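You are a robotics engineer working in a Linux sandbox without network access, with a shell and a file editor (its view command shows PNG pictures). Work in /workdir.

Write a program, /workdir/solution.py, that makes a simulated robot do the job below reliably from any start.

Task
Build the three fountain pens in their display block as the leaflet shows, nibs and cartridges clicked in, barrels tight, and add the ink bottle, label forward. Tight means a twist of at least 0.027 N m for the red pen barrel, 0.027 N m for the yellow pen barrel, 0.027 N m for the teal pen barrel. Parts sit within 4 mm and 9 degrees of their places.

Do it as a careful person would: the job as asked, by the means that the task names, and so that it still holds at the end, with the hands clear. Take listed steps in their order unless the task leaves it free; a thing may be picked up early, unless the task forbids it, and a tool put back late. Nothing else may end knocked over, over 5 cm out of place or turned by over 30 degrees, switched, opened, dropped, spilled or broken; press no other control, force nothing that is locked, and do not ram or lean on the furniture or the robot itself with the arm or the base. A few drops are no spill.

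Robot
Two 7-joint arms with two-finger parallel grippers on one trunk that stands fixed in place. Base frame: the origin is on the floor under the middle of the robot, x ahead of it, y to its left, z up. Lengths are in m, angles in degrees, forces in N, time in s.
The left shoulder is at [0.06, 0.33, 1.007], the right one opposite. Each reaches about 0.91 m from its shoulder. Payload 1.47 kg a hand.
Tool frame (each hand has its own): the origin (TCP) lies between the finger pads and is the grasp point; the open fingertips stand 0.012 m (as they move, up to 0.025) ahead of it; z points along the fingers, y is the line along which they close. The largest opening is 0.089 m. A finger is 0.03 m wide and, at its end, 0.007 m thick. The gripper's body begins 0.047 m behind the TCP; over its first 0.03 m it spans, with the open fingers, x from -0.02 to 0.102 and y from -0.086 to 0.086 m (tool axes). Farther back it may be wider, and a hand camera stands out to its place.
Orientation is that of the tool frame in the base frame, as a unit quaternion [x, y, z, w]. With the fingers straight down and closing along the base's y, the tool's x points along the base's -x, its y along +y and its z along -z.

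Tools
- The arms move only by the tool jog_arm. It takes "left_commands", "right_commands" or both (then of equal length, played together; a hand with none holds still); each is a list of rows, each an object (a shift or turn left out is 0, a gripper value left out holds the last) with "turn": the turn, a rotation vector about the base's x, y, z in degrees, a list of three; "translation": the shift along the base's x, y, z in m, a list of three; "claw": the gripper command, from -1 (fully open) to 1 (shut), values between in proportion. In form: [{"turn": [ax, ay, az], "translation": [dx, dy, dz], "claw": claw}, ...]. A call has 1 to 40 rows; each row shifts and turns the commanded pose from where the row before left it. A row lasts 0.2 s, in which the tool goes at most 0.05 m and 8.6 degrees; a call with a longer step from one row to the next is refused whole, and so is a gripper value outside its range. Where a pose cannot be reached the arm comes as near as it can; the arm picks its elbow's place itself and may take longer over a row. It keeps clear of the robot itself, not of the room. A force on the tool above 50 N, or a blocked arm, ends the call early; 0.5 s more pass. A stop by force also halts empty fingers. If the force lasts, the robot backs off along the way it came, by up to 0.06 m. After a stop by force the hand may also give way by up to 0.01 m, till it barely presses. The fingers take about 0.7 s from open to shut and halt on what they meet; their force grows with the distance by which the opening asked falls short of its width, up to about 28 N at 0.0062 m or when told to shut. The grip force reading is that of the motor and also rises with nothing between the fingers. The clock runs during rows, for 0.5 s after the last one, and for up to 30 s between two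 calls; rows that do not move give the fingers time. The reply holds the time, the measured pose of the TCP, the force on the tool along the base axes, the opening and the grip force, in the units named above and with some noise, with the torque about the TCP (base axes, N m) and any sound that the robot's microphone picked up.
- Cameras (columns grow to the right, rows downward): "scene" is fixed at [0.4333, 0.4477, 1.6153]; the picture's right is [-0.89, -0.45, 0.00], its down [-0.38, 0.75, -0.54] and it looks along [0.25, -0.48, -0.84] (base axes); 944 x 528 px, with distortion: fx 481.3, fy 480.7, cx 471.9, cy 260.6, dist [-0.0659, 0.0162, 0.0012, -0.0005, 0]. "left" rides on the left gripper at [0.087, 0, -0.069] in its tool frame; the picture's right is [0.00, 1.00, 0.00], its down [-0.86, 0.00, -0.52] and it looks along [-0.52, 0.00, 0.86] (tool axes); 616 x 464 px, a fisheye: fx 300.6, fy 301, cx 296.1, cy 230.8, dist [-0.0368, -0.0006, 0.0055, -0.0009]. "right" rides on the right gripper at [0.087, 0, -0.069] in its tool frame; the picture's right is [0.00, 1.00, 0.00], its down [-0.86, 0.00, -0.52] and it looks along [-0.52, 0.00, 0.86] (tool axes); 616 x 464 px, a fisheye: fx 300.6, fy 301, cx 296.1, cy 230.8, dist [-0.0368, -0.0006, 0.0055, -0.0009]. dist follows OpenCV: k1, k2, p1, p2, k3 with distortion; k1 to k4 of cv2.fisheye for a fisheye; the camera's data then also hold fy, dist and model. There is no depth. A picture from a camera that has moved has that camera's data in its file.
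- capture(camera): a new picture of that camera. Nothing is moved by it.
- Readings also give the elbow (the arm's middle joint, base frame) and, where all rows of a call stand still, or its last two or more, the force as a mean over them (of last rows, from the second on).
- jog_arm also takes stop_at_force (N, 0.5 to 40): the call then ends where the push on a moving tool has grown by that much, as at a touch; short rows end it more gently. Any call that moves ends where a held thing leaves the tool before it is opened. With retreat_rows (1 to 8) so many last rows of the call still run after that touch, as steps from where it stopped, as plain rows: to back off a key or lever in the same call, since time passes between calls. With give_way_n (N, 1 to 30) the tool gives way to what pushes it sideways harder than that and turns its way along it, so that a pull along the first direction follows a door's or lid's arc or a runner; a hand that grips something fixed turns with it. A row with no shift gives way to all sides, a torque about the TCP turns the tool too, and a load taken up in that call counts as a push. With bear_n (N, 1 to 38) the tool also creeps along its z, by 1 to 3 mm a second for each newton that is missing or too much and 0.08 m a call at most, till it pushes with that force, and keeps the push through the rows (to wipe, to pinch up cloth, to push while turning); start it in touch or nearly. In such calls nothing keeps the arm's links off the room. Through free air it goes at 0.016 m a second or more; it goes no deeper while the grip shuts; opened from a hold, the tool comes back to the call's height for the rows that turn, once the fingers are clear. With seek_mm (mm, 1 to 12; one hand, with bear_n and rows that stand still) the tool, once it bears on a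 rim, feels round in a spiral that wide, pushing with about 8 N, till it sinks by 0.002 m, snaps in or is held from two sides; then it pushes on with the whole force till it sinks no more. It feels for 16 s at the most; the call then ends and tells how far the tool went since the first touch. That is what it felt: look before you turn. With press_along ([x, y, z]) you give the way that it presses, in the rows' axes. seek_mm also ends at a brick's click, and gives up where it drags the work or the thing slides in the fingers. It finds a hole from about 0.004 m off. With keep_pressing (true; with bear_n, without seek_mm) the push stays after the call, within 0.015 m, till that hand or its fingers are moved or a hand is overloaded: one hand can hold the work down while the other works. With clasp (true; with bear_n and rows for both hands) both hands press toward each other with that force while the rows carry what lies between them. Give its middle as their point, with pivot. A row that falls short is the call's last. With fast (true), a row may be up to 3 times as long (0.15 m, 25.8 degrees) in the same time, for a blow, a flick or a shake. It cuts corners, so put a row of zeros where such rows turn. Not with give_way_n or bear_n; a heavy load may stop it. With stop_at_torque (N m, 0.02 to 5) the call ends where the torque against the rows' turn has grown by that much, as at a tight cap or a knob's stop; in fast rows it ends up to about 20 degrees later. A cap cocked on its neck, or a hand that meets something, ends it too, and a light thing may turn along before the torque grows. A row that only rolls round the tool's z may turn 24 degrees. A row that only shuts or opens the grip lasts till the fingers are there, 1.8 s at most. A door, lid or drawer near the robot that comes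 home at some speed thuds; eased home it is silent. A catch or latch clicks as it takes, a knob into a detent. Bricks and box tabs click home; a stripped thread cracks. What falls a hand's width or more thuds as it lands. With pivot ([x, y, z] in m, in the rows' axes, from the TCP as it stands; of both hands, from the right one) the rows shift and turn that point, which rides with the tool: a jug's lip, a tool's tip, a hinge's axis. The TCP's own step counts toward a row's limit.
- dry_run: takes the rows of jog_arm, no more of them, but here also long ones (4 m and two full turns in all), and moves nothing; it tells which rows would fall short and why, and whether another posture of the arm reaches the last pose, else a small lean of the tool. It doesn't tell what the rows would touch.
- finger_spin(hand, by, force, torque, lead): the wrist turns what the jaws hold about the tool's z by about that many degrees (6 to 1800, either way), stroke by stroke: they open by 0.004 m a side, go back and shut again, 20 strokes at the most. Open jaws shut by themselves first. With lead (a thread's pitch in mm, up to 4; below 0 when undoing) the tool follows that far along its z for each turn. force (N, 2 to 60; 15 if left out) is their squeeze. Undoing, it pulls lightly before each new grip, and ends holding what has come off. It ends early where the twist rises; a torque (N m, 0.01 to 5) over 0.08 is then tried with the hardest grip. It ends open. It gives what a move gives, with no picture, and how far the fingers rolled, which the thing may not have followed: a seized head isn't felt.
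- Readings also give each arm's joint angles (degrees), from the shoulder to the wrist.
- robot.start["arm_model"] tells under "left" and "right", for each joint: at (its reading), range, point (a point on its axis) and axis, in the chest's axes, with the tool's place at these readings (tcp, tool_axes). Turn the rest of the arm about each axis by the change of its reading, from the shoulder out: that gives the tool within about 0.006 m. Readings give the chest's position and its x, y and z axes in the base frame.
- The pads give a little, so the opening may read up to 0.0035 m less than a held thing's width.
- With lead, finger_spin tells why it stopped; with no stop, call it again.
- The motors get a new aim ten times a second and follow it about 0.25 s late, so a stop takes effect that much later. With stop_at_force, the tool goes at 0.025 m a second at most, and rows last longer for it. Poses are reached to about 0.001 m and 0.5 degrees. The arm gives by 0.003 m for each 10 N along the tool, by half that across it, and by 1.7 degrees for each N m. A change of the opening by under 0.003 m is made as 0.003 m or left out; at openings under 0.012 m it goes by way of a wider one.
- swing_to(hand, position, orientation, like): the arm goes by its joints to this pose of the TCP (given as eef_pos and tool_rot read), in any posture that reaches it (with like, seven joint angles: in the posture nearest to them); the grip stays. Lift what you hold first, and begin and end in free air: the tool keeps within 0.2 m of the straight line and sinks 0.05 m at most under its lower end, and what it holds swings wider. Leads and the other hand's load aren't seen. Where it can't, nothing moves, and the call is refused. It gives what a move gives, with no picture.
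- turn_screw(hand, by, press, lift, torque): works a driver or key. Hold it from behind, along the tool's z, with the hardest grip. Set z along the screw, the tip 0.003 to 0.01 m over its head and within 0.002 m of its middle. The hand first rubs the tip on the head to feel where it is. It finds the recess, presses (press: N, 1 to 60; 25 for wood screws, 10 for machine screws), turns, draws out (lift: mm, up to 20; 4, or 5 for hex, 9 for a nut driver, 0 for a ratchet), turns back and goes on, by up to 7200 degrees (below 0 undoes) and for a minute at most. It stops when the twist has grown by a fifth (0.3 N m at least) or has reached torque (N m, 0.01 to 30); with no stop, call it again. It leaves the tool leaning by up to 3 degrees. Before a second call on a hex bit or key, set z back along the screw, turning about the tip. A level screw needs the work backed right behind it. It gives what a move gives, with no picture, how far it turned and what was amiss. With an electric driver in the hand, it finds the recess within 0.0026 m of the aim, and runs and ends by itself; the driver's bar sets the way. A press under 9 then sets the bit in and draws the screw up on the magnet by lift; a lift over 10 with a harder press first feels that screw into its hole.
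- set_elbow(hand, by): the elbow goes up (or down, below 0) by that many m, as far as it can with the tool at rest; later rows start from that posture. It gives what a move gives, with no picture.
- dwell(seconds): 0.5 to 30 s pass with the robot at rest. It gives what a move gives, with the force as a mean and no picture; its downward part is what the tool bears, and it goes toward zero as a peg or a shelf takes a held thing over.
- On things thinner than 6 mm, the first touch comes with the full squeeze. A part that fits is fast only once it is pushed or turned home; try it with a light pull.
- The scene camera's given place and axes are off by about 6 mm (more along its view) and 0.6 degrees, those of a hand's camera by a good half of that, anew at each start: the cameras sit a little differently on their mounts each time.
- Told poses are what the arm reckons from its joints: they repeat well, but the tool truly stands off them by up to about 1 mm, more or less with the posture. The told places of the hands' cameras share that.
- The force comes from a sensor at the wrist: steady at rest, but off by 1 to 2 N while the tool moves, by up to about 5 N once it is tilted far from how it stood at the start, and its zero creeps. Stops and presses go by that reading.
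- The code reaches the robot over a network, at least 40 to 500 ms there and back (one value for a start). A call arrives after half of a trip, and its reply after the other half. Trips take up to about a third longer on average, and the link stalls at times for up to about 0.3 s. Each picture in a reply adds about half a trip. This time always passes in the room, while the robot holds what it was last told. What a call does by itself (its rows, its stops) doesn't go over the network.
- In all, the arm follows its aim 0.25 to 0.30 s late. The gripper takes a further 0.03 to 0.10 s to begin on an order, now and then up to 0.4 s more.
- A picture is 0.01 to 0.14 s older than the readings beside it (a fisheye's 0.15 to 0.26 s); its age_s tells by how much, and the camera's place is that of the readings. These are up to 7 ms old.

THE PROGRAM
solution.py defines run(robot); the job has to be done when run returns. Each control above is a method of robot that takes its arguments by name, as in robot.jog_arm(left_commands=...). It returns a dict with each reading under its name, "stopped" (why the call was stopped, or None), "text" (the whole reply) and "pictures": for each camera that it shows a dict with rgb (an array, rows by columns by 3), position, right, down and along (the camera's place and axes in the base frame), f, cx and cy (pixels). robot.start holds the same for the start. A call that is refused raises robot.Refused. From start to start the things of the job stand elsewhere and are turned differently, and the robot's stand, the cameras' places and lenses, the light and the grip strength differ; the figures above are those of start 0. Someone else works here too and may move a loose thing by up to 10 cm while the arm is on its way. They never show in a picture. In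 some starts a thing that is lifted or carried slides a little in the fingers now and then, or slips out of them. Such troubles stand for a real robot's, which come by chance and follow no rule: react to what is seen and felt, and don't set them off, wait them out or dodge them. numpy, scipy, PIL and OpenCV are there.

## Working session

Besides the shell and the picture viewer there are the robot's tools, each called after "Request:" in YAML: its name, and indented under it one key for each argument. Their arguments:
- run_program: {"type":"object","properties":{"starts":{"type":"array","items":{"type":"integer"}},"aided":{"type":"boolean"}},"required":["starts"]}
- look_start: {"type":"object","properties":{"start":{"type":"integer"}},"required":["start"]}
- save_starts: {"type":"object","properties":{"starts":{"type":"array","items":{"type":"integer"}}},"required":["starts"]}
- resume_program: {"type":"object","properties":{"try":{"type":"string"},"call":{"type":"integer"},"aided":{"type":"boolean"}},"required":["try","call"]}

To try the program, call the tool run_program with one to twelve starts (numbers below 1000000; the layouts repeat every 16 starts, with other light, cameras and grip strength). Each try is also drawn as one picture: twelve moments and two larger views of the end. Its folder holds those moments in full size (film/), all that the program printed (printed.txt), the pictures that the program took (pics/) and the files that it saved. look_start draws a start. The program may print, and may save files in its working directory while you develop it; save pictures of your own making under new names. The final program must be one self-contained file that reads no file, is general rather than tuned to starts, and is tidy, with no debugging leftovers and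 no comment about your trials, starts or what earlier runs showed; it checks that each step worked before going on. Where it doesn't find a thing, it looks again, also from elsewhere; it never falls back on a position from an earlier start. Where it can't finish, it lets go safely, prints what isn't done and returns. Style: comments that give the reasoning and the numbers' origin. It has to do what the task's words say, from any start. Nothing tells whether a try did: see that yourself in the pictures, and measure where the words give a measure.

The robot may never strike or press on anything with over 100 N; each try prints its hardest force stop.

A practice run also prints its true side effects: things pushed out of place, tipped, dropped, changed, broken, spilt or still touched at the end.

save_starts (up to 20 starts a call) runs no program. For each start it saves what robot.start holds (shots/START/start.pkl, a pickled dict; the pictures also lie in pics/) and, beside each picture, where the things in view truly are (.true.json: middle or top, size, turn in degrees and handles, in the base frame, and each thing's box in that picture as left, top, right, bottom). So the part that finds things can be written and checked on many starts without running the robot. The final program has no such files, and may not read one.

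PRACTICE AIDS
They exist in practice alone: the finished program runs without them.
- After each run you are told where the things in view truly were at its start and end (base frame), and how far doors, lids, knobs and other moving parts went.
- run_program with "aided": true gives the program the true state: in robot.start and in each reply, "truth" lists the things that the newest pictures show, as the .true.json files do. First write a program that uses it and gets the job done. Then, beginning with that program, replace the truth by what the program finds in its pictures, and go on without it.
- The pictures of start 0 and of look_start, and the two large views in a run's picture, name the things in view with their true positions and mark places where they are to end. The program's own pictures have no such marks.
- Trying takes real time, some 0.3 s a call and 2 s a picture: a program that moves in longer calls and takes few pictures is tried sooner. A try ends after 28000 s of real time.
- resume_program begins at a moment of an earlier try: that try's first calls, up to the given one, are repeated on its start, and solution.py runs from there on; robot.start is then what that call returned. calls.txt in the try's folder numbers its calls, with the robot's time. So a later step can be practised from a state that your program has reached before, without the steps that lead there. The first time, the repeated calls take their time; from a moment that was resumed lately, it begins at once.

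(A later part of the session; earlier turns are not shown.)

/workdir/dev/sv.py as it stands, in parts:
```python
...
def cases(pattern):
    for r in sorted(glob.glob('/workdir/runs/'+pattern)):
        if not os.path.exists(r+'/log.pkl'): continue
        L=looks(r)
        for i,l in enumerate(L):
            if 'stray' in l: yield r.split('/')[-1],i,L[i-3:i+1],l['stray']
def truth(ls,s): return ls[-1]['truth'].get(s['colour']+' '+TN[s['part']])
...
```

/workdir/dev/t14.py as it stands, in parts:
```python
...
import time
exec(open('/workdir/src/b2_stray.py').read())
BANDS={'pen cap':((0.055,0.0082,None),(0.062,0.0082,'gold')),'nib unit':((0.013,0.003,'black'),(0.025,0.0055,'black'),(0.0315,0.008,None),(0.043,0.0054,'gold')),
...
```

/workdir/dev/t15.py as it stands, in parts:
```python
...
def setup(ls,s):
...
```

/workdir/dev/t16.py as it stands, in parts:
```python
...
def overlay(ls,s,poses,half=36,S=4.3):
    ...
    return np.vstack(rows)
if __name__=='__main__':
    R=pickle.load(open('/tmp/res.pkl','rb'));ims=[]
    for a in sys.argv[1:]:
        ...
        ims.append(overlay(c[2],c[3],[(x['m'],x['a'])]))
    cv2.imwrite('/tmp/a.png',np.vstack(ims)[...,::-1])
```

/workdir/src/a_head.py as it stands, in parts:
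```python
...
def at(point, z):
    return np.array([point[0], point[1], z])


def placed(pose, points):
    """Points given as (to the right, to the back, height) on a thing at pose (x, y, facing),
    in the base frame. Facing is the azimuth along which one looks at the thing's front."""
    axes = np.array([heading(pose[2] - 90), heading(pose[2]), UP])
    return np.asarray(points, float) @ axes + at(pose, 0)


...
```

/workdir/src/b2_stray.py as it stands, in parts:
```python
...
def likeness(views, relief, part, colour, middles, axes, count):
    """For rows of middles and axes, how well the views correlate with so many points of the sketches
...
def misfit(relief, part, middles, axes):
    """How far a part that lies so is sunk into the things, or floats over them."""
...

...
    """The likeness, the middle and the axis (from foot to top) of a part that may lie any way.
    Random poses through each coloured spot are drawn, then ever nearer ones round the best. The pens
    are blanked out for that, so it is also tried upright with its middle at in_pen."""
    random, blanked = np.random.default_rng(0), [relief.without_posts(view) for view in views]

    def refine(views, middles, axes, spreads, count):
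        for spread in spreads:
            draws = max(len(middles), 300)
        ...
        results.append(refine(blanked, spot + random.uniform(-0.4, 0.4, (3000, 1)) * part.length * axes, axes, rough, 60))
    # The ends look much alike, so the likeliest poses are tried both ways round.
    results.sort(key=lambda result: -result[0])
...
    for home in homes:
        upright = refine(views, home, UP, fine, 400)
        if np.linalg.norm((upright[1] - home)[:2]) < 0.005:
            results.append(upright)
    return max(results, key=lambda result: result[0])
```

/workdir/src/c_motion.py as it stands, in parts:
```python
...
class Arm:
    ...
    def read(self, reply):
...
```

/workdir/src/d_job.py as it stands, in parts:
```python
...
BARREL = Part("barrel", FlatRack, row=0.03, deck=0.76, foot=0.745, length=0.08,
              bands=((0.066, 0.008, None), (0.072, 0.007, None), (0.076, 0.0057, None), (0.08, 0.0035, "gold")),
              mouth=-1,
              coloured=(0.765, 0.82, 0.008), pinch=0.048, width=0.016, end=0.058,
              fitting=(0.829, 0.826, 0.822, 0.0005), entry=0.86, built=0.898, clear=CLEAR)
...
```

```bash
cd /workdir; cat > dev/t18.py <<'E'
exec(open('/workdir/dev/t16.py').read().split("if __name__=='__main__':\n    R=")[0])
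src=open('/workdir/src/b2_stray.py').read();exec(src[src.index('def find_stray'):].replace('return max(results, key=lambda result: result[0])','return results'))
ims=[]
for a in sys.argv[1:]:
    r,i=a.split(':');c=next(c for c in cases(r) if c[1]==int(i));_,_,ls,s=c;vs,rel,part=setup(ls,s);t=truth(ls,s)
    R=find_stray(vs,rel,part,s['colour'],[at(placed(s['poses'][part.rack.__name__],s['slots'][s['part'],s['colour']]),part.foot+part.length/2)])
    print(a,t['tilt'])
    for sc,m,ax in R: print('  %.3f'%sc,((m-t['centre'])*1000).round(),ax,[round(float(likeness([v],rel,part,s['colour'],m[None],ax[None],400)[0]),2) for v in vs],misfit(rel,part,m[None],ax[None])*1000)
    g=max((x for x in R if (x[2][2]>0)==(t['tilt']<90)),key=lambda x:x[0])
    ims.append(overlay(ls,s,[g[1:]],half=55 if part is BARREL else 27,S=310/(110 if part is BARREL else 54))[:308,:1232])
cv2.imwrite('/tmp/a.png',np.vstack(ims)[...,::-1])
E
python3 dev/t18.py 040_start3:82 040_start1:86 040_start1:99
```

```text
040_start3:82 7
  0.646 [-1.  2.  2.] [ 0.067 -0.039 -0.997] [0.54, 0.59, 0.64, 0.82] [-2.165]
  0.621 [-0.  1. -1.] [-0.128  0.072  0.989] [0.52, 0.6, 0.65, 0.71] [1.175]
  0.309 [ 51. 149.  -6.] [ 0.458  0.758 -0.464] [0.34, 0.3, 0.3, 0.29] [1.303]
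  0.307 [ 49. 153.  -7.] [-0.333 -0.832  0.443] [0.32, 0.27, 0.32, 0.32] [0.961]
  0.621 [-1.  2. -1.] [-0.116  0.057  0.992] [0.51, 0.6, 0.66, 0.71] [0.941]
040_start1:86 114
  0.690 [ 0. -1.  0.] [ 0.914 -0.093 -0.394] [0.69, 0.68, 0.69, 0.69] [1.267]
  0.720 [-4. -1.  4.] [-0.889  0.079  0.451] [0.69, 0.71, 0.74, 0.74] [1.181]
  0.720 [-4. -1.  4.] [-0.894  0.08   0.442] [0.7, 0.71, 0.74, 0.74] [1.078]
  0.690 [ 0. -1.  1.] [ 0.911 -0.091 -0.402] [0.69, 0.68, 0.7, 0.69] [1.284]
040_start1:99 178
  0.514 [ 1.  5. 15.] [0.004 0.315 0.949] [0.42, 0.58, 0.51, 0.55] [-0.695]
  0.488 [ 1.  4. 11.] [-0.011 -0.21  -0.978] [0.39, 0.53, 0.53, 0.51] [-4.114]
  0.515 [ 1.  6. 15.] [-0.001  0.307  0.952] [0.43, 0.58, 0.5, 0.54] [-0.652]
  0.489 [ 0.  3. 10.] [-0.019 -0.215 -0.976] [0.36, 0.52, 0.54, 0.53] [-4.644]
  0.498 [1. 0. 6.] [-0.029  0.255  0.967] [0.38, 0.57, 0.63, 0.41] [-5.244]
```

View /tmp/a.png

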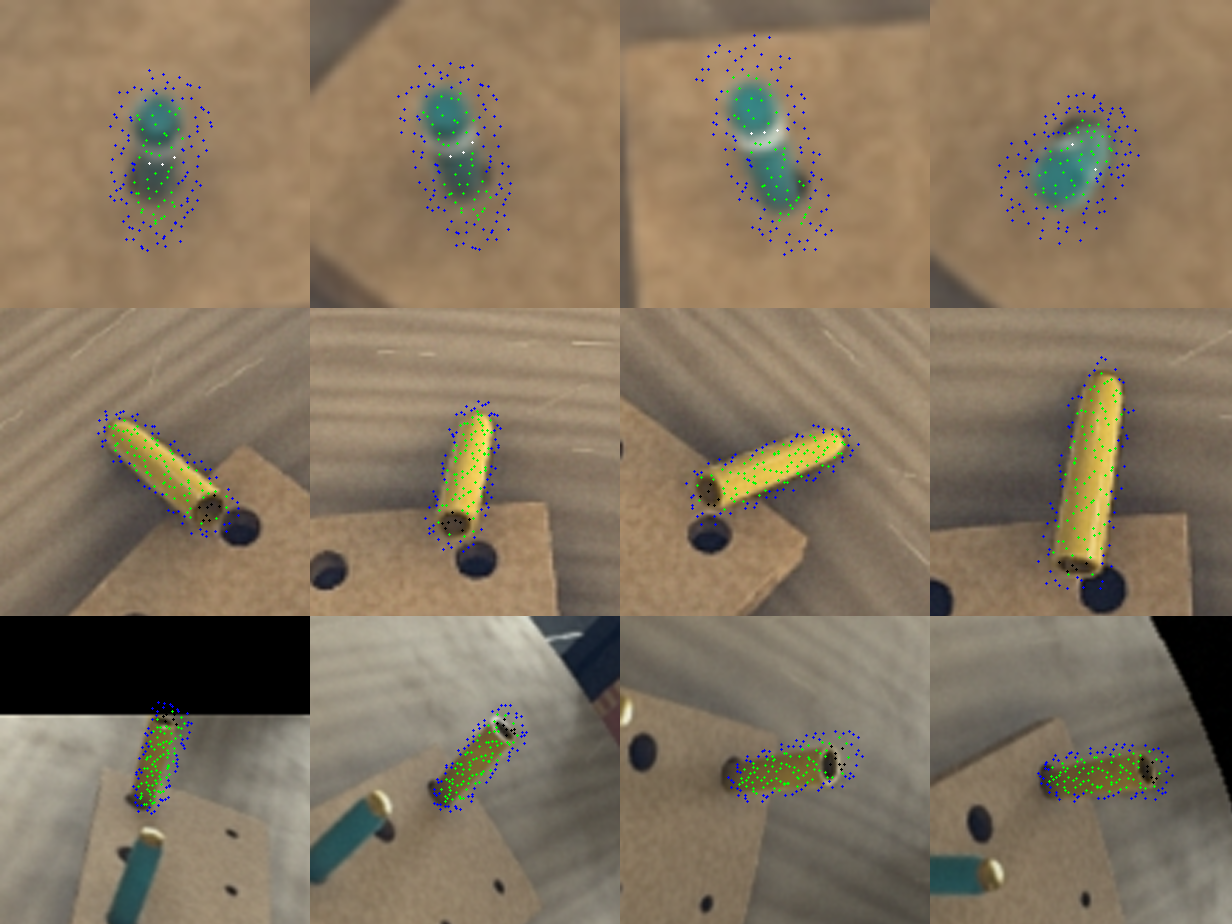

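```bash
cd /workdir; ls; wc -l src/*; cat mk.sh; cat src/a_head.py
```

```text
dev
final.py
mk.sh
pics
runs
shots
solution.py
src
src_v1
src_v2
start0
   50 src/a_head.py
  150 src/b2_stray.py
  239 src/b_vision.py
  283 src/c_motion.py
  515 src/d_job.py
 1237 total
#!/bin/sh
cd /workdir; cat src/a_head.py src/b_vision.py src/b2_stray.py src/c_motion.py src/d_job.py > final.py
if [ "$1" = dev ]; then cat final.py dev/instrument.py $2 > solution.py; else cp final.py solution.py; fi
python3 -c "import ast;ast.parse(open('/workdir/solution.py').read())"
"""Build three fountain pens in their display block and add the ink bottle.

The order is the leaflet's: caps, nibs, cartridges, barrels, bottle. The block, the two racks
and the bottle are found by fitting their outlines to the hand cameras' pictures, anew before
every grip and every insertion. The last millimetre of each insertion is found by touch.

Lengths are in m, angles in degrees, forces in N. The things' sizes and the heights of their
rims and seats are measured ones; the figures of arms and cameras are from the robot's data.
"""
from collections import namedtuple
from contextlib import contextmanager, suppress
from copy import copy
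from functools import cache
from itertools import permutations, product

import cv2
import numpy as np
from scipy.spatial.transform import Rotation
from scipy.stats.qmc import Halton

UP = np.array([0.0, 0.0, 1.0])
TABLE = 0.74
CLEAR = 0.915  # a height above the finished pens


class Unfinished(Exception):
    """A step did not work; the message tells what was seen or felt."""


def heading(azimuth):
    """The level unit vector at this azimuth (degrees from the base's x)."""
    angle = np.radians(azimuth)
    return np.stack([np.cos(angle), np.sin(angle), 0 * angle], -1)


def at(point, z):
    return np.array([point[0], point[1], z])


def placed(pose, points):
    """Points given as (to the right, to the back, height) on a thing at pose (x, y, facing),
    in the base frame. Facing is the azimuth along which one looks at the thing's front."""
    axes = np.array([heading(pose[2] - 90), heading(pose[2]), UP])
    return np.asarray(points, float) @ axes + at(pose, 0)


def unit(vectors):
    return vectors / np.linalg.norm(vectors, axis=-1, keepdims=True)
```

```bash
cd /workdir; cat src/b_vision.py
```

```text
# ---------------------------------------------------------------- seeing

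# Weights on the logarithms of red, green and blue. Only differences between neighbouring
# spots are ever used, so exposure and colour cast cancel.
LIGHTER = np.array([1, 1, 1]) / 3
REDDER = np.array([1, -1, 0])
YELLOWER = np.array([0, 1, -1])
PEN_TINTS = {"red": REDDER / 0.6, "yellow": YELLOWER / 0.5, "teal": -REDDER / 0.5}


class View:
    """A hand camera's picture, with the gripper and the fisheye's black rim blanked out."""

    def __init__(self, picture, gap, mount, masked=True):
        self.lens, self.mount = picture, mount
        self.told_axes = np.array([picture[k] for k in ("right", "down", "along")])
        self.rgb = cv2.GaussianBlur(picture["rgb"].astype(np.float32), (0, 0), 0.7) + 2
        row, column = np.indices(self.rgb.shape[:2])
        x, y = (column - picture["cx"]) / picture["f"], (row - picture["cy"]) / picture["fy"]
        # The fingertips show from 0.06 rad below the axis on, their links spread from there.
        gripper = (y > 0.06) & (abs(x) < 0.1 + 3.4 * gap + 2 * (y - 0.06) ** 2) | (y > 0.53)
        self.rgb[masked & gripper | (np.hypot(x, y) > 1.0)] = np.nan

    def position(self, mount=None):
        mount = self.mount if mount is None else mount
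        return self.lens["position"] + mount[:3] @ self.told_axes

    def pixels(self, points, mount=None):
        """Project base frame points; mount is the camera's shift and turn from its told place."""
        mount = self.mount if mount is None else mount
        axes = Rotation.from_rotvec(mount[3:]).as_matrix() @ self.told_axes
        ray = (np.asarray(points) - self.position(mount)) @ axes.T
        aside = np.hypot(ray[..., 0], ray[..., 1]) + 1e-12
        angle = np.arctan2(aside, ray[..., 2])
        radius = angle * np.polyval([*self.lens["dist"][3::-1], 1], angle ** 2)
        return (ray[..., :2] * (radius / aside)[..., None] * [self.lens["f"], self.lens["fy"]]
                + [self.lens["cx"], self.lens["cy"]])

    def colours(self, pixels):
        """The colours at these pixels; NaN where the picture shows nothing of use."""
        return cv2.remap(self.rgb, np.atleast_3d(pixels).astype(np.float32),
                         None, cv2.INTER_LINEAR, borderValue=(np.nan,) * 3)


def edge(start, end, contrast, spacing=0.004):
    """Samples of a straight edge that has its inside on the left: rows of (place, direction,
    contrast), the contrast scaled so that inside less outside is about 1."""
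    start, end = np.array(start, float), np.array(end, float)
    length = np.linalg.norm(end - start)
    count = max(2, int(length / spacing))
    return [[start + (end - start) * (k + 0.5) / count, (end - start) / length, contrast] for k in range(count)]


def rectangle(left, right, front, back, heights, contrast, spacing=0.004):
    """The four edges (front, right, back, left) of a level rectangle, each at its own height."""
    corners = [(left, front), (right, front), (right, back), (left, back)]
    return [sample for k, z in enumerate(np.broadcast_to(heights, 4))
            for sample in edge((*corners[k], z), (*corners[(k + 1) % 4], z), contrast, spacing)]


def circle(centre, radius, contrast, angles=range(0, 360, 30)):
    return [[centre + radius * heading(a), heading(a + 90), contrast] for a in angles]


def silhouette(eye, length, width, top):
    """The heights of a box's outline: a side that the eye sees ends at the table, not at the top."""
    seen = [eye[1] < -width / 2, eye[0] > length / 2, eye[1] > width / 2, eye[0] < -length / 2]
    return np.where(seen, TABLE, top)


class Block:
    name, size, middle, tint = "display block", (0.25, 0.08), 0.756, REDDER / 0.2
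    area, least_tint, least_support = (0.5, 0.96, -0.3, 0.3), 0.2, 0.25
    sockets = {"red": -0.09, "yellow": -0.03, "teal": 0.03}
    pocket, top, floor = 0.085, 0.772, 0.750
    tops = [(0.04, top)]  # how far back it is how high

    @classmethod
    def outline(cls, eye):
        samples = rectangle(-0.125, 0.125, -0.04, 0.04, silhouette(eye, *cls.size, cls.top), cls.tint)
        hole = -LIGHTER / 0.7
        return samples + rectangle(cls.pocket - 0.0185, cls.pocket + 0.0185, -0.0185, 0.0185, cls.top, hole)


class FlatRack:
    name, size, middle, tint = "rack of barrels and cartridges", (0.18, 0.11), 0.76, YELLOWER / 0.12
    area, least_tint, least_support = (0.48, 0.92, -0.55, 0.0), 0.1, 0.3
    slots, tops = (-0.06, 0.0, 0.06), [(0.055, 0.76)]
    rim = (LIGHTER + 2 * YELLOWER + REDDER) / 0.5

    @classmethod
    def outline(cls, eye):
        return rectangle(-0.09, 0.09, -0.055, 0.055, 0.76, cls.rim)


class SteppedRack(FlatRack):
    name, middle = "rack of caps and nibs", 0.77
    area = (0.48, 0.92, 0.0, 0.55)
    step = -0.011
    tops = [(step, 0.79), (0.055, 0.76)]

    @classmethod
    def outline(cls, eye):
        return (rectangle(-0.09, 0.09, -0.055, cls.step, 0.79, cls.rim)
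                + edge((0.09, 0.01, 0.76), (0.09, 0.055, 0.76), cls.rim)
                + edge((0.09, 0.055, 0.76), (-0.09, 0.055, 0.76), cls.rim)
                + edge((-0.09, 0.055, 0.76), (-0.09, 0.01, 0.76), cls.rim))


class Bottle:
    name, size, middle, tint = "ink bottle", (0.035, 0.035), 0.77, -(YELLOWER + REDDER) / 0.65
    area, least_tint, least_support = (0.49, 0.85, -0.45, 0.15), 0.45, 0.45
    tops = [(0.0175, 0.801)]

    @classmethod
    def outline(cls, eye):
        return rectangle(-0.0172, 0.0172, -0.0172, 0.0172, 0.782, (cls.tint * 0.65 - LIGHTER) / 1.2, 0.002)


class Arc:
    """A stretch of a round part's rim, to find the part's axis by."""

    def __init__(self, z, radius, contrast, angles):
        self.samples = circle(z * UP, radius, contrast, angles)

    def outline(self, eye):
        return self.samples


def find_edges(view, thing, pose, reach):
    """For each sample of the outline, the best edge of the expected contrast within reach (m)
    across it: the sample's place on the thing, the edge's pixel, its normal and its weight."""
    axes = placed((0, 0, pose[2]), np.eye(3))
    eye = axes @ (view.position() - at(pose, 0))
    places, directions, contrasts = np.array(thing.outline(eye)).transpose(1, 0, 2)
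    pixels = view.pixels(placed(pose, places))
    along = view.pixels(placed(pose, places + 0.001 * directions)) - pixels
    inward = along[:, ::-1] * [1, -1] / np.linalg.norm(along, axis=1)[:, None]
    span = np.ceil(reach * view.lens["f"] / np.linalg.norm(eye - places.mean(0))) + 1
    offsets = np.arange(-span - 1, span + 1.1, 0.5)
    across = pixels[:, None] + offsets[:, None] * inward[:, None]
    # Three parallel profiles are averaged against grain and the wood's texture.
    sideways = inward[:, None, ::-1] * [1, -1]
    profile = np.mean([view.colours(across + k * sideways) for k in (-1.5, 0, 1.5)], 0)
    seen = np.isfinite(profile).all((1, 2))
    profile = profile[seen]
    rise = ((profile[:, 4:] - profile[:, :-4]) / profile.mean(1, keepdims=True) * contrasts[seen, None]).sum(2)
    best = rise[:, 1:-1].argmax(1) + 1
    before, peak, after = (rise[np.arange(len(rise)), best + k] for k in (-1, 0, 1))
    is_peak = (peak >= before) & (peak >= after)
    shift = offsets[best + 2] + 0.25 * (before - after) / np.minimum(before + after - 2 * peak, -1e-6) * is_peak
    weight = np.clip(peak / 0.4, 0, 1) * is_peak
    return places[seen], pixels[seen] + shift[:, None] * inward[seen], inward[seen], weight, len(places)


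def fit(views, thing, pose, reaches=(0.012, 0.006, 0.003, 0.0015), calibrate=False):
    """Draw the thing's outline onto the edges in the views; with calibrate, correct their
    camera's mount as well. Returns the pose and the share of the outline that lies on an edge."""
    scale = np.array([0.001, 0.001, 1] + [0.001] * 3 + [np.radians(0.1)] * 3)
    state = np.r_[pose, views[0].mount] / scale
    # Pull toward the first guess, in pixels per unit. The mount is off by some 2 mm and 0.2
    # degrees an axis; the pose is only kept from running along what a picture leaves open.
    guess, pull = np.r_[state[:3], np.zeros(6)], np.array([0.2] * 3 + [1.0] * 6)
    free = 9 if calibrate else 3

    def misses(values):
        values = values * scale
        return np.concatenate([((view.pixels(placed(values, places), values[3:]) - pixels) * normals).sum(1)
                               for view, (places, pixels, normals, *_) in zip(views, found)])

    for reach in reaches:
        found = [find_edges(view, thing, state[:3] * scale[:3], reach) for view in views]
        strength = np.concatenate([edges[3] for edges in found])
        if strength.sum() < 4:
            return pose, 0
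        for outlier in (1000, 500, 300, 300):  # Gauss-Newton steps, ever harder on stray edges
            miss = misses(state)
            weight = strength / np.hypot(1, miss / (outlier * reach))
            slopes = np.array([misses(state + 0.1 * step) - miss for step in np.eye(9)[:free]]).T / 0.1
            state[:free] -= np.linalg.lstsq(np.r_[weight[:, None] * slopes, np.diag(pull[:free])],
                                            np.r_[weight * miss, (pull * (state - guess))[:free]], rcond=None)[0]
        views[0].mount[:] = state[3:] * scale[3:]
    return state[:3] * scale[:3], ((abs(misses(state)) < 1) & (strength > 0.4)).sum() / sum(edges[4] for edges in found)


def search(view, thing, cell=0.004):
    """Look all over an area (x from, to, y from, to) for a patch of the thing's size and tint,
    and fit its outline to the likeliest ones. Returns the best pose and its support."""
    x, y = np.meshgrid(np.arange(*thing.area[:2], cell), np.arange(*thing.area[2:], cell), indexing="ij")
    tint = np.log(view.colours(view.pixels(np.stack([x, y, 0 * x + thing.middle], -1)))) @ thing.tint
    seen = np.isfinite(tint).astype(float)
    tint = np.nan_to_num(np.clip(tint - np.nanmedian(tint), 0, 1))

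    def mean(mask):
        total, count = (cv2.filter2D(a, -1, mask / mask.sum(), borderType=cv2.BORDER_CONSTANT) for a in (tint, seen))
        return np.where(count > 0.25, total / np.maximum(count, 0.25), np.nan)

    offsets = np.stack(np.meshgrid(*[np.arange(-0.16, 0.161, cell)] * 2, indexing="ij"), -1)
    facings, scores = np.arange(-60, 61, 5), []
    for facing in facings:
        along = abs(offsets @ heading(facing - 90)[:2]) - thing.size[0] / 2
        across = abs(offsets @ heading(facing)[:2]) - thing.size[1] / 2
        outside = np.maximum(along, across)
        scores.append(mean(outside < 0) - mean((outside > 0.004) & (outside < 0.02)))
    scores = np.nan_to_num(scores)
    best = (None, 0)
    for _ in range(4):
        k, i, j = np.unravel_index(scores.argmax(), scores.shape)
        if scores[k, i, j] < thing.least_tint:
            break
        pose, support = fit([view], thing, np.array([x[i, j], y[i, j], facings[k]]))
        best = max(best, (pose, support), key=lambda result: result[1])
        scores[max(k - 2, 0):k + 3, np.hypot(x - x[i, j], y - y[i, j]) < 0.02] = 0
    return best


def name_colours(view, feet, bottom, top, radius):
    """The colours of three upright parts, one of each, from their near sides between the heights
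    bottom and top; None if the best order does not stand out (it leads by 1 when lit well)."""
    seen = []
    for foot in feet:
        x, y, _ = view.position() - foot
        side = radius * heading(np.degrees(np.arctan2(y, x)) + np.linspace(-50, 50, 7))
        spots = np.linspace(at(foot, bottom), at(foot, top), 8)[:, None] + side
        seen.append(np.log(view.colours(view.pixels(spots))).mean((0, 1)))
    scores = {order: sum(PEN_TINTS[name] @ colour for name, colour in zip(order, seen))
              for order in permutations(PEN_TINTS)}
    best, second = sorted(scores, key=scores.get, reverse=True)[:2]
    return best if scores[best] - scores[second] > 0.4 else None


def shows_label(view, pose, foot):
    """Whether the bottle's front has the white label on its upper half. Bare glass mirrors the
    table and may be as light, but is even; under a label it is darker by 0.4 in blue."""
    spots = [[(right, -0.0175, foot + z) for right in np.linspace(-0.01, 0.01, 9)] for z in (0.03, 0.008)]
    upper, lower = np.log(view.colours(view.pixels(placed(pose, spots)))[..., 2]).mean(1)
    return upper - lower > 0.2
```

```bash
cd /workdir; cat src/b2_stray.py; cat src/c_motion.py
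```

```text
# ---------------------------------------------------------------- seeing a part that has got away

# The paints against the table, as (lighter, redder, yellower). Lightness goes with the light and
# with glints, so it counts for less than the tints.
PAINTS = {"red": (0, 0.57, -0.17), "yellow": (0.3, 0.09, 0.55), "teal": (0, -0.78, -0.12),
          "gold": (0, 0.05, 0.22), "white": (0.54, -0.07, -0.05), "black": (-0.47, -0.22, -0.27)}
PAINT_AXES, PAINT_WEIGHTS = np.array([LIGHTER, REDDER, YELLOWER]).T, np.array([0.35, 1, 1])


class Relief:
    """How high the things on the table stand, on a grid: their tops, and the floors of their holes."""
    cell, origin = 0.002, np.array([0.2, -0.8])

    def __init__(self, poses):
        self.grid = self.origin + self.cell * np.indices((450, 800)).transpose(1, 2, 0)
        # The leaflet and the furniture beside the table are not looked at; they count as walls.
        self.tops = np.where((self.grid[..., 0] > 0.93) | (abs(self.grid[..., 1]) > 0.6), 2.0, TABLE)
        for thing, pose in poses.items():
            right, back = ((self.grid - pose[:2]) @ heading(pose[2] + turn)[:2] for turn in (-90, 0))
            for behind, top in thing.tops:
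                inside = (abs(right) < thing.size[0] / 2) & (back > -thing.size[1] / 2) & (back < behind)
                self.tops[inside] = np.maximum(self.tops[inside], top)
        self.floors, self.posts = self.tops.copy(), []

    def add(self, point, radius, hole=False):
        """Add an upright part that has its top at this point, or a hole that has its floor there."""
        inside = np.linalg.norm(self.grid - point[:2], axis=2) < radius
        self.floors[inside] = point[2]
        if not hole:
            self.tops[inside] = point[2]
            self.posts.append(point)

    def without_posts(self, view):
        """The view with the upright parts blanked out, since they look like the one that is sought."""
        view, blank = copy(view), np.zeros(view.rgb.shape[:2])
        for top in self.posts:
            for point in np.linspace(at(top, 0.765), top - 0.003 * UP, 30):
                radius = 0.011 * view.lens["f"] / np.linalg.norm(point - view.position())
                cv2.circle(blank, view.pixels(point).astype(int), int(radius), np.nan, cv2.FILLED)
        view.rgb = view.rgb + blank[..., None].astype(np.float32)
        return view

    def above(self, points, floors=False):
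        cells = np.clip((points[..., :2] - self.origin) / self.cell + 0.5, 0, np.subtract(self.tops.shape, 1))
        heights = self.floors if floors else self.tops
        return points[..., 2] - heights[cells[..., 0].astype(int), cells[..., 1].astype(int)]


@cache
def sketches(part, colour, count=400, margin=0.004):
    """How a part looks from 0, 10, ... 180 degrees off its axis: points on it and in a margin round
    it, as (along the axis from its middle, toward the eye, sideways), and their paints."""
    ends, radii, names = map(np.array, zip(*part.bands))
    shaded = 0.3 * np.array(PAINTS[colour]) + (-1, -0.15, -0.25)
    paints = np.array([*(PAINTS[name or colour] for name in names), shaded, (0, 0, 0)]) * PAINT_WEIGHTS
    half, reach = part.length / 2, part.length / 2 + 0.01
    # Rays are cast through evenly scattered spots, each to where it meets the part or comes nearest.
    spots = (2 * Halton(2, seed=0).random(30 * count) - 1) * reach
    up, side = spots[abs(spots[:, 1]) < radii.max() + margin].T[..., None]
    depth, results = np.arange(reach, -reach, -0.0005), []
    for angle in np.radians(range(0, 181, 10)):
        along, near = up * np.sin(angle) + depth * np.cos(angle), depth * np.sin(angle) - up * np.cos(angle)
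        band, radius = np.searchsorted(ends[:-1], along + half), np.hypot(near, side)
        outside = np.maximum(np.maximum(radius - radii[band], abs(along) - half), 0)
        mouth = (part.mouth * along > half - 0.001) & (radius < 0.78 * radii[band])
        met = np.arange(len(up)), outside.argmin(1)
        paint = paints[np.select([outside > 0, mouth], [-1, -2], band)[met]]
        results.append(np.c_[along[met], near[met], side, paint][outside[met] < margin][:count])
    return np.array(results)


def likeness(views, relief, part, colour, middles, axes, count):
    """For rows of middles and axes, how well the views correlate with so many points of the sketches
    of a part that lies so; 1 at best."""
    score = 0
    for view in views:
        eye = unit(view.position() - middles)
        side = unit(np.cross(axes, eye))
        angles = np.degrees(np.arccos((axes * eye).sum(1)))
        sketch = sketches(part, colour)[(angles / 10).round().astype(int), :count]
        points = middles[:, None] + sketch[..., :3] @ np.stack([axes, np.cross(side, axes), side], 1)
        seen = np.log(view.colours(view.pixels(points))) @ PAINT_AXES * PAINT_WEIGHTS
        # What is down a hole does not show.
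        shows = np.isfinite(seen[..., :1]) & (relief.above(middles[:, None] + sketch[..., :1] * axes[:, None]) > -0.002)[..., None]
        seen, expected = (shows * (paints - (shows * paints).sum(1, keepdims=True) / (shows.sum(1, keepdims=True) + 1e-9))
                          for paints in (np.nan_to_num(seen), sketch[..., 3:]))
        # The floors keep faint patterns, and small scraps of the sketch, from counting in full.
        floor = sketch[..., 3:].var(1).sum(1) * count
        score += (seen * expected).sum((1, 2)) / np.sqrt(((seen ** 2).sum((1, 2)) + 0.1 * floor)
                                                         * ((expected ** 2).sum((1, 2)) + 0.1 * floor))
    return score / len(views)


def misfit(relief, part, middles, axes):
    """How far a part that lies so is sunk into the things, or floats over them."""
    ends, radii, _ = zip(*part.bands)
    along = np.linspace(0, part.length, 12)
    sag = np.array(radii)[np.searchsorted(ends[:-1], along)] * np.hypot(axes[:, :1], axes[:, 1:2])
    keel = middles[:, None] + (along - part.length / 2)[:, None] * axes[:, None] - sag[..., None] * UP
    return np.maximum(relief.above(keel).min(1), -relief.above(keel, floors=True).min(1))


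def coloured_spots(views, relief, colour, count=6):
    """The places over the table, outside the known things, at which all views show most of a small
    patch of this colour."""
    grid = np.mgrid[0.5:0.92:0.004, -0.6:0.6:0.004, TABLE + 0.005:0.88:0.006].reshape(3, -1).T
    grid = grid[relief.above(grid) > 0]
    votes = np.zeros(len(grid))
    for view in views:
        tint = np.log(view.rgb) @ PEN_TINTS[colour]
        tint = np.nan_to_num(tint, nan=np.nanmedian(tint))
        patches = cv2.morphologyEx(tint, cv2.MORPH_TOPHAT, np.ones((35, 35))) * np.isfinite(view.rgb[..., 0])
        column, row = view.pixels(grid).round().astype(int).T
        votes += np.clip(patches[np.clip(row, 0, len(tint) - 1), np.clip(column, 0, tint.shape[1] - 1)], 0, 1) ** 0.5
    for _ in range(count):
        spot = grid[votes.argmax()]
        votes[np.linalg.norm(grid - spot, axis=1) < 0.03] = 0
        yield spot


def find_stray(views, relief, part, colour, homes):
    """The likeness, the middle and the axis (from foot to top) of a part that may lie any way.
    Random poses through each coloured spot are drawn, then ever nearer ones round the best. The pens
    are blanked out for that, so it is also tried upright with its middle at in_pen."""
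    random, blanked = np.random.default_rng(0), [relief.without_posts(view) for view in views]

    def refine(views, middles, axes, spreads, count):
        for spread in spreads:
            draws = max(len(middles), 300)
            middles = random.normal(np.resize(middles, (draws, 3)), spread)
            axes = unit(random.normal(np.resize(axes, (draws, 3)), 3 * spread / part.length))
            scores = (likeness(views, relief, part, colour, middles, axes, count)
                      - 30 * np.maximum(misfit(relief, part, middles, axes) - 0.001 - spread, 0))
            order = scores.argsort()[::-1][:15]
            middles, axes = middles[order], axes[order]
        return scores.max(), middles[0], axes[0]

    rough, fine, results = 0.003 * 0.8 ** np.arange(5), 0.002 * 0.75 ** np.arange(7), []
    for spot in coloured_spots(blanked, relief, colour):
        # Most parts come to rest level or upright.
        axes = unit(random.normal(size=(3000, 3)) * np.repeat([[1, 1, 0.05], [1, 1, 1], [0.03, 0.03, 1]], 1000, 0))
        results.append(refine(blanked, spot + random.uniform(-0.4, 0.4, (3000, 1)) * part.length * axes, axes, rough, 60))
    # The ends look much alike, so the likeliest poses are tried both ways round.
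    results.sort(key=lambda result: -result[0])
    results = [refine(blanked, middle, way * axis, fine, 400) for _, middle, axis in results[:2] for way in (1, -1)]
    for home in homes:
        upright = refine(views, home, UP, fine, 400)
        if np.linalg.norm((upright[1] - home)[:2]) < 0.005:
            results.append(upright)
    return max(results, key=lambda result: result[0])
# ---------------------------------------------------------------- moving

OPENING = 0.0888
# Points in the tool's axes. The hand always leans, so that it passes over the neighbouring
# parts, and pinches with the lower corner of its pads; all moves are moves of that corner.
CORNER = np.array([-0.015, 0, 0.0243])
CAMERA = np.array([0.087, 0, -0.069])
WRIST = np.array([-0.076, 0, -0.247])
# Joint angles with elbow up and wrist straight, far from every joint's limit.
EASY_POSTURE = [5, -9, 0, 125, 0, 44, 0]
PAUSE = [{}]  # a row of zeros: the arm lags its aim by a row and would cut corners without it


def stance(azimuth, lean):
    """The tool's orientation with the fingers pointing this far from straight down toward
    this azimuth, and closing level."""
    lean = np.radians(lean)
    x = np.cos(lean) * heading(azimuth) + np.sin(lean) * UP
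    z = np.sin(lean) * heading(azimuth) - np.cos(lean) * UP
    return Rotation.from_matrix(np.array([x, np.cross(z, x), z]).T)


@cache
def hand_points(gap):
    """Points about 0.01 m apart that fill the hand, in the tool's axes and from the corner."""
    sections = np.array([  # z, x from, x to, half the width: wrist, body with camera, links, fingers
        (-0.28, -0.125, -0.02, 0.05), (-0.15, -0.06, 0.06, 0.05), (-0.08, -0.025, 0.115, 0.075),
        (-0.045, -0.022, 0.106, 0.075), (-0.044, -0.016, 0.016, 0.06), (0.005, -0.015, 0.015, gap / 2 + 0.012),
        (CORNER[2], -0.015, 0.015, gap / 2 + 0.008)])
    points = []
    for z in np.union1d(sections[:, 0], np.arange(-0.28, CORNER[2], 0.008)):
        back, front, half = (np.interp(z, sections[:, 0], column) for column in sections.T[1:])
        points += [(x, y, z) for x in np.linspace(back, front, 12) for y in np.linspace(-half, half, 15)]
    return np.array(points) - CORNER


def claw(gap):
    """A row that opens or shuts the fingers to this gap."""
    return [{"claw": 1 - 2 * gap / OPENING}]


class Arm:
    """One arm, the aim that it was last given, and the correction of its camera's mount."""

    def __init__(self, robot, hand):
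        self.robot, self.hand = robot, hand
        self.side = 1 if hand == "left" else -1
        self.shoulder = np.array([0.06, 0.33 * self.side, 1.007])
        self.home = np.array([0.555, 0.3 * self.side, 0.995])
        self.mount = np.zeros(6)
        self.hold = 0.0  # how far the foot of what it holds hangs below the corner
        self.read(robot.start)
        self.aim_here()

    def read(self, reply):
        self.rotation = Rotation.from_quat(reply[f"{self.hand}_tool_rot"])
        self.point = reply[f"{self.hand}_eef_pos"] + self.rotation.apply(CORNER)
        self.force = np.array(reply[f"{self.hand}_contact_force"])
        torque = reply[f"{self.hand}_ft_torque"] - np.cross(self.rotation.apply(CORNER), self.force)
        self.twist = torque[2]  # about the upright through the corner
        self.gap, self.squeeze = reply[f"{self.hand}_finger_gap"], reply[f"{self.hand}_grasp_force"]
        self.joints = np.array(reply[f"{self.hand}_joint angles"])

    def aim_here(self):
        self.aim, self.aim_rotation, self.owed = self.point, self.rotation, np.zeros(3)

    @property
    def foot(self):
        return self.point[2] - self.hold

    def bearing(self, point):
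        return np.degrees(np.arctan2(point[1] - self.shoulder[1], point[0] - self.shoulder[0]))

    def reaches(self, point, azimuth, lean):
        """Up to 0.63 m from shoulder to wrist the elbow is still bent and the arm follows well."""
        wrist = point + stance(azimuth, lean).apply(WRIST - CORNER)
        return np.linalg.norm(wrist - self.shoulder) < 0.63

    def rows(self, point, rotation=None, step=0.04, turn_step=8):
        """Rows that take the corner straight from the last aim to this one."""
        start, first = self.aim, self.aim_rotation
        self.aim, self.aim_rotation = point, first if rotation is None else rotation
        turn = (self.aim_rotation * first.inv()).as_rotvec(degrees=True)
        count = 1 + int(max(np.linalg.norm(point - start) / step, np.linalg.norm(turn) / turn_step) - 1e-6)
        shares = np.linspace(0, 1, count + 1)[:, None]
        turned = Rotation.from_rotvec(shares * turn, degrees=True) * first
        rows = []
        for shift in np.diff(start + shares * (point - start) - turned.apply(CORNER), axis=0):
            # The robot rounds each shift to 0.1 mm; the remainder goes into the next row.
            rounded = (shift + self.owed).round(4)
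            self.owed = self.owed + shift - rounded
            rows.append({"translation": rounded.tolist(), "turn": (turn / count).tolist()})
        return rows

    def could_follow(self, *poses):
        """Whether the arm could go through these poses from the posture that it has."""
        twin = copy(self)
        rows = [row for pose in poses for row in twin.rows(*pose, step=0.05, turn_step=20)]
        return "fall short" not in self.robot.dry_run(**{f"{self.hand}_commands": rows})["text"]

    def fits(self, relief, point, azimuth, lean, gap):
        """Whether the hand gets from its home to this pose and, but for its very tips, meets nothing."""
        if not self.reaches(point, azimuth, lean):
            return False
        hand = point + stance(azimuth, lean).apply(hand_points(round(gap, 3)))
        return ((hand[:, 2] > relief.under(hand) - 0.003).all()
                and self.could_follow((at(point, self.home[2]), stance(azimuth, lean)), (point, None)))

    def play(self, rows, **stops):
        """Play rows, in calls of at most 40, until one of the calls is stopped."""
        for first in range(0, len(rows), 40):
            reply = self.robot.jog_arm(**{f"{self.hand}_commands": rows[first:first + 40]}, **stops)
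            self.read(reply)
            if reply["stopped"]:
                break
        return reply

    def move(self, rows, exact=True):
        """Play rows through free air. Unless the pose is only one to look from, it must be reached."""
        stopped = self.play(rows)["stopped"]
        if not stopped and np.linalg.norm(self.point - self.aim) > 0.002:
            stopped = self.play(2 * PAUSE)["stopped"]  # it may only be late
        if stopped or np.linalg.norm(self.point - self.aim) > 0.003:
            self.aim_here()
            if stopped or exact:
                raise Unfinished(stopped or f"the {self.hand} hand fell short")
        # Rows are relative, so the aim is eased toward the readings lest the two drift apart;
        # eased only, as a single pose is off by some 0.5 mm.
        self.aim = self.aim + 0.3 * (self.point - self.aim)
        astray = (self.rotation * self.aim_rotation.inv()).as_rotvec()
        self.aim_rotation = Rotation.from_rotvec(0.3 * astray) * self.aim_rotation

    def over(self, point, rotation, clear=0.0, exact=True):
        """Go up, across and down to a pose, crossing with the held part's foot at clear or higher."""
        z = max(self.aim[2], point[2], clear + self.hold)
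        rows = self.rows(at(self.aim, z), step=0.03) + PAUSE if z > self.aim[2] + 0.003 else []
        rows += self.rows(at(point, z), rotation)
        self.move(rows + (PAUSE + self.rows(point, step=0.03) if z > point[2] + 0.001 else []), exact)

    def feel(self, foot, force=2.5):
        """Go down till the foot is at this height; tells whether it touched something first."""
        rows = self.rows(at(self.aim, foot + self.hold), step=0.004)
        touched = bool(self.play(rows, stop_at_force=force)["stopped"])
        if touched:
            self.aim = at(self.aim, self.point[2] - 0.0005)
        return touched

    def release(self, gap):
        self.play(claw(gap))
        self.hold = 0.0

    def stand_off(self, target, azimuth, lean, height, clear):
        """Go where the camera has the target 11 degrees above its axis, clear of the fingers.
        The axis is tilted 31 degrees from the fingers, hence the 20."""
        eye = stance(azimuth, lean).apply(CAMERA - CORNER)
        ahead = (height + eye[2] - target[2]) * np.tan(np.radians(lean - 20))
        point = at(target - eye - ahead * heading(azimuth), height)
        self.over(point, stance(azimuth, lean), clear, exact=False)

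    def look(self):
        picture = self.robot.capture(camera=self.hand)["pictures"][self.hand]
        return View(picture, self.gap, self.mount)

    def swing_home(self):
        rotation = stance(0, 20)
        with suppress(self.robot.Refused):  # then the arm goes on in the posture that it has
            self.read(self.robot.swing_to(hand=self.hand, like=EASY_POSTURE,
                                          position=(self.home - rotation.apply(CORNER)).tolist(),
                                          orientation=rotation.as_quat().tolist()))
            self.aim_here()

    def go_home(self):
        """Draw back to the arm's own side. The joints drift into twisted postures from move to
        move and would end at their limits, so here they are brought back."""
        if np.linalg.norm(self.point - self.home) > 0.01:
            with suppress(Unfinished):
                # Far out the arm cannot rise much, so the rest of the height is gained on the way.
                rise = self.rows(at(self.aim, max(self.aim[2], CLEAR + self.hold)), step=0.03)
                self.move(rise + PAUSE + self.rows(self.home, stance(0, 20)))
        if abs(self.joints - EASY_POSTURE).max() > 25:
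            self.swing_home()

    @contextmanager
    def carrying(self):
        """Where the carrying fails with the thing still in hand, set it down where it was taken."""
        point, rotation = self.aim, self.aim_rotation
        try:
            yield
        except Unfinished:
            if self.hold and self.gap > 0.004:
                self.aim_here()
                self.go_home()
                self.over(point + 0.03 * UP, rotation)
                self.feel(point[2] - self.hold)
            raise


def take(arm, foot, rotation, pinch, length, width):
    """Come down with open fingers around an upright thing, and pinch it so far above its foot."""
    arm.over(foot + (length + 0.006) * UP, rotation)
    if arm.feel(foot[2] + pinch, force=4):
        raise Unfinished("the fingers met something on the way down")
    arm.play(claw(0))
    if abs(arm.gap - width) > 0.003:
        raise Unfinished("it was not between the fingers")
    arm.hold = arm.point[2] - foot[2]


def peck(arm, aim, rim, inside, goal, play, tries=80):
    """Lower the held part at aim toward the height goal; tells whether its foot got below inside.
    After a touch it is lifted over the rim and tried beside, since dragged along it would take
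    the loose work with it. play is how far from the hole's middle the part still goes in."""
    offsets = np.mgrid[-4:4.1:0.2, -4:4.1:0.2, 0:1].reshape(3, -1).T / 1000
    misses = []
    for _ in range(tries):
        asked, touched = arm.aim, arm.feel(goal)
        if arm.gap < 0.004:
            raise Unfinished("it slipped from the fingers")
        if not touched or arm.foot < inside:
            return True
        if 0.001 < arm.foot - rim < 0.006:  # it met the rim early, so it has slid down in the fingers
            arm.hold += arm.foot - rim - 0.0005
        # Each miss makes the hole less likely where the hand was and, less so, where it was sent.
        # Sight is mostly good to 1 mm, but a part that has tipped in the fingers adds up to 3 mm.
        misses += [(arm.point, 0.75), (at(asked, arm.point[2]), 0.25)]
        odds = (1 + (offsets ** 2).sum(1) / 0.002 ** 2) ** -2
        for point, weight in misses:
            if point[2] - arm.hold >= inside:
                odds *= 1 - weight * np.exp(-((offsets - at(point - aim, 0)) ** 2).sum(1) / (2 * play ** 2))
        lifted = max(arm.foot, rim) + 0.005 + arm.hold
        arm.move(arm.rows(at(arm.aim, lifted), step=0.01) + PAUSE
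                 + arm.rows(at(aim + offsets[odds.argmax()], lifted)))
    return False


def click(arm):
    """Push the held part down, some 5 N more each time; tells whether it snapped in. Pushed
    straight it takes 9 to 15 N; if it holds out, it is let go to right itself, and taken anew."""
    forward = unit(at(arm.rotation.apply(UP), 0))
    for most in (16, 21, 26, 26):
        start, snapped = arm.point, False
        for _ in range(9):
            # A leaning hand gives way forward under the load; that is taken back to push straight.
            astray = 0.7 * at(arm.point - start, 0) + 0.001 * forward
            reply = arm.play(arm.rows(arm.aim - astray - 0.006 * UP, step=0.003))
            snapped = "snap" in reply["text"]
            if snapped or reply["stopped"] or arm.force[2] > most:
                break
        arm.play(arm.rows(at(start, arm.point[2] + 0.0003), step=0.006))
        if snapped:
            return True
        arm.play(claw(0.02) + claw(0))
    return False


def screw_down(arm, axis, azimuth, half, lean):
    """Turn a barrel clockwise about its axis, by strokes of the whole hand from half to the one
    side of this azimuth to half to the other; tells whether it got tight."""
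    # The thread is three turns of 1.6 mm; 70 degrees more take up the play and wind up the pads.
    needed = int(np.ceil((3 * 360 + 70) / (2 * half)))
    asked, tight = BARREL.width - 0.0032, False
    for stroke in range(1, needed + 9):
        point = axis - min(0.005, 0.0016 * (stroke - 1) * 2 * half / 360) * UP
        arm.move(arm.rows(point, stance(azimuth + half, lean)))
        arm.play(claw(asked) + arm.rows(point - 0.0004 * UP, stance(azimuth - half, lean)) + 3 * PAUSE)
        if arm.gap < 0.0145:
            raise Unfinished("there is no barrel between the fingers")
        # Squeezing with 11 to 16 N, the pads slip at 0.07 to 0.13 N m: well above tight, and too
        # little to turn the block. Grippers differ, so the gap is led by the force (4.5 N a mm).
        asked += 0.7 * (arm.squeeze - np.clip(12 + stroke - needed, 11, 16)) / 4500
        # The sensor's zero creeps and is off while the hand moves, so the twist is what goes at
        # rest when the fingers open. That is good to 0.02 N m, hence 0.05 for the 0.027 asked.
        wound = arm.twist
        arm.play(claw(0.028) + 3 * PAUSE)
        tight = stroke >= needed and wound - arm.twist > 0.05
        if tight:
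            break
    # The pen has gone along till its clip is wedged in the notch, and turns back freely.
    arm.play(claw(asked) + 3 * PAUSE + arm.rows(arm.aim, stance(azimuth - half + 4, lean)) + PAUSE)
    arm.release(0.028)
    return tight
```

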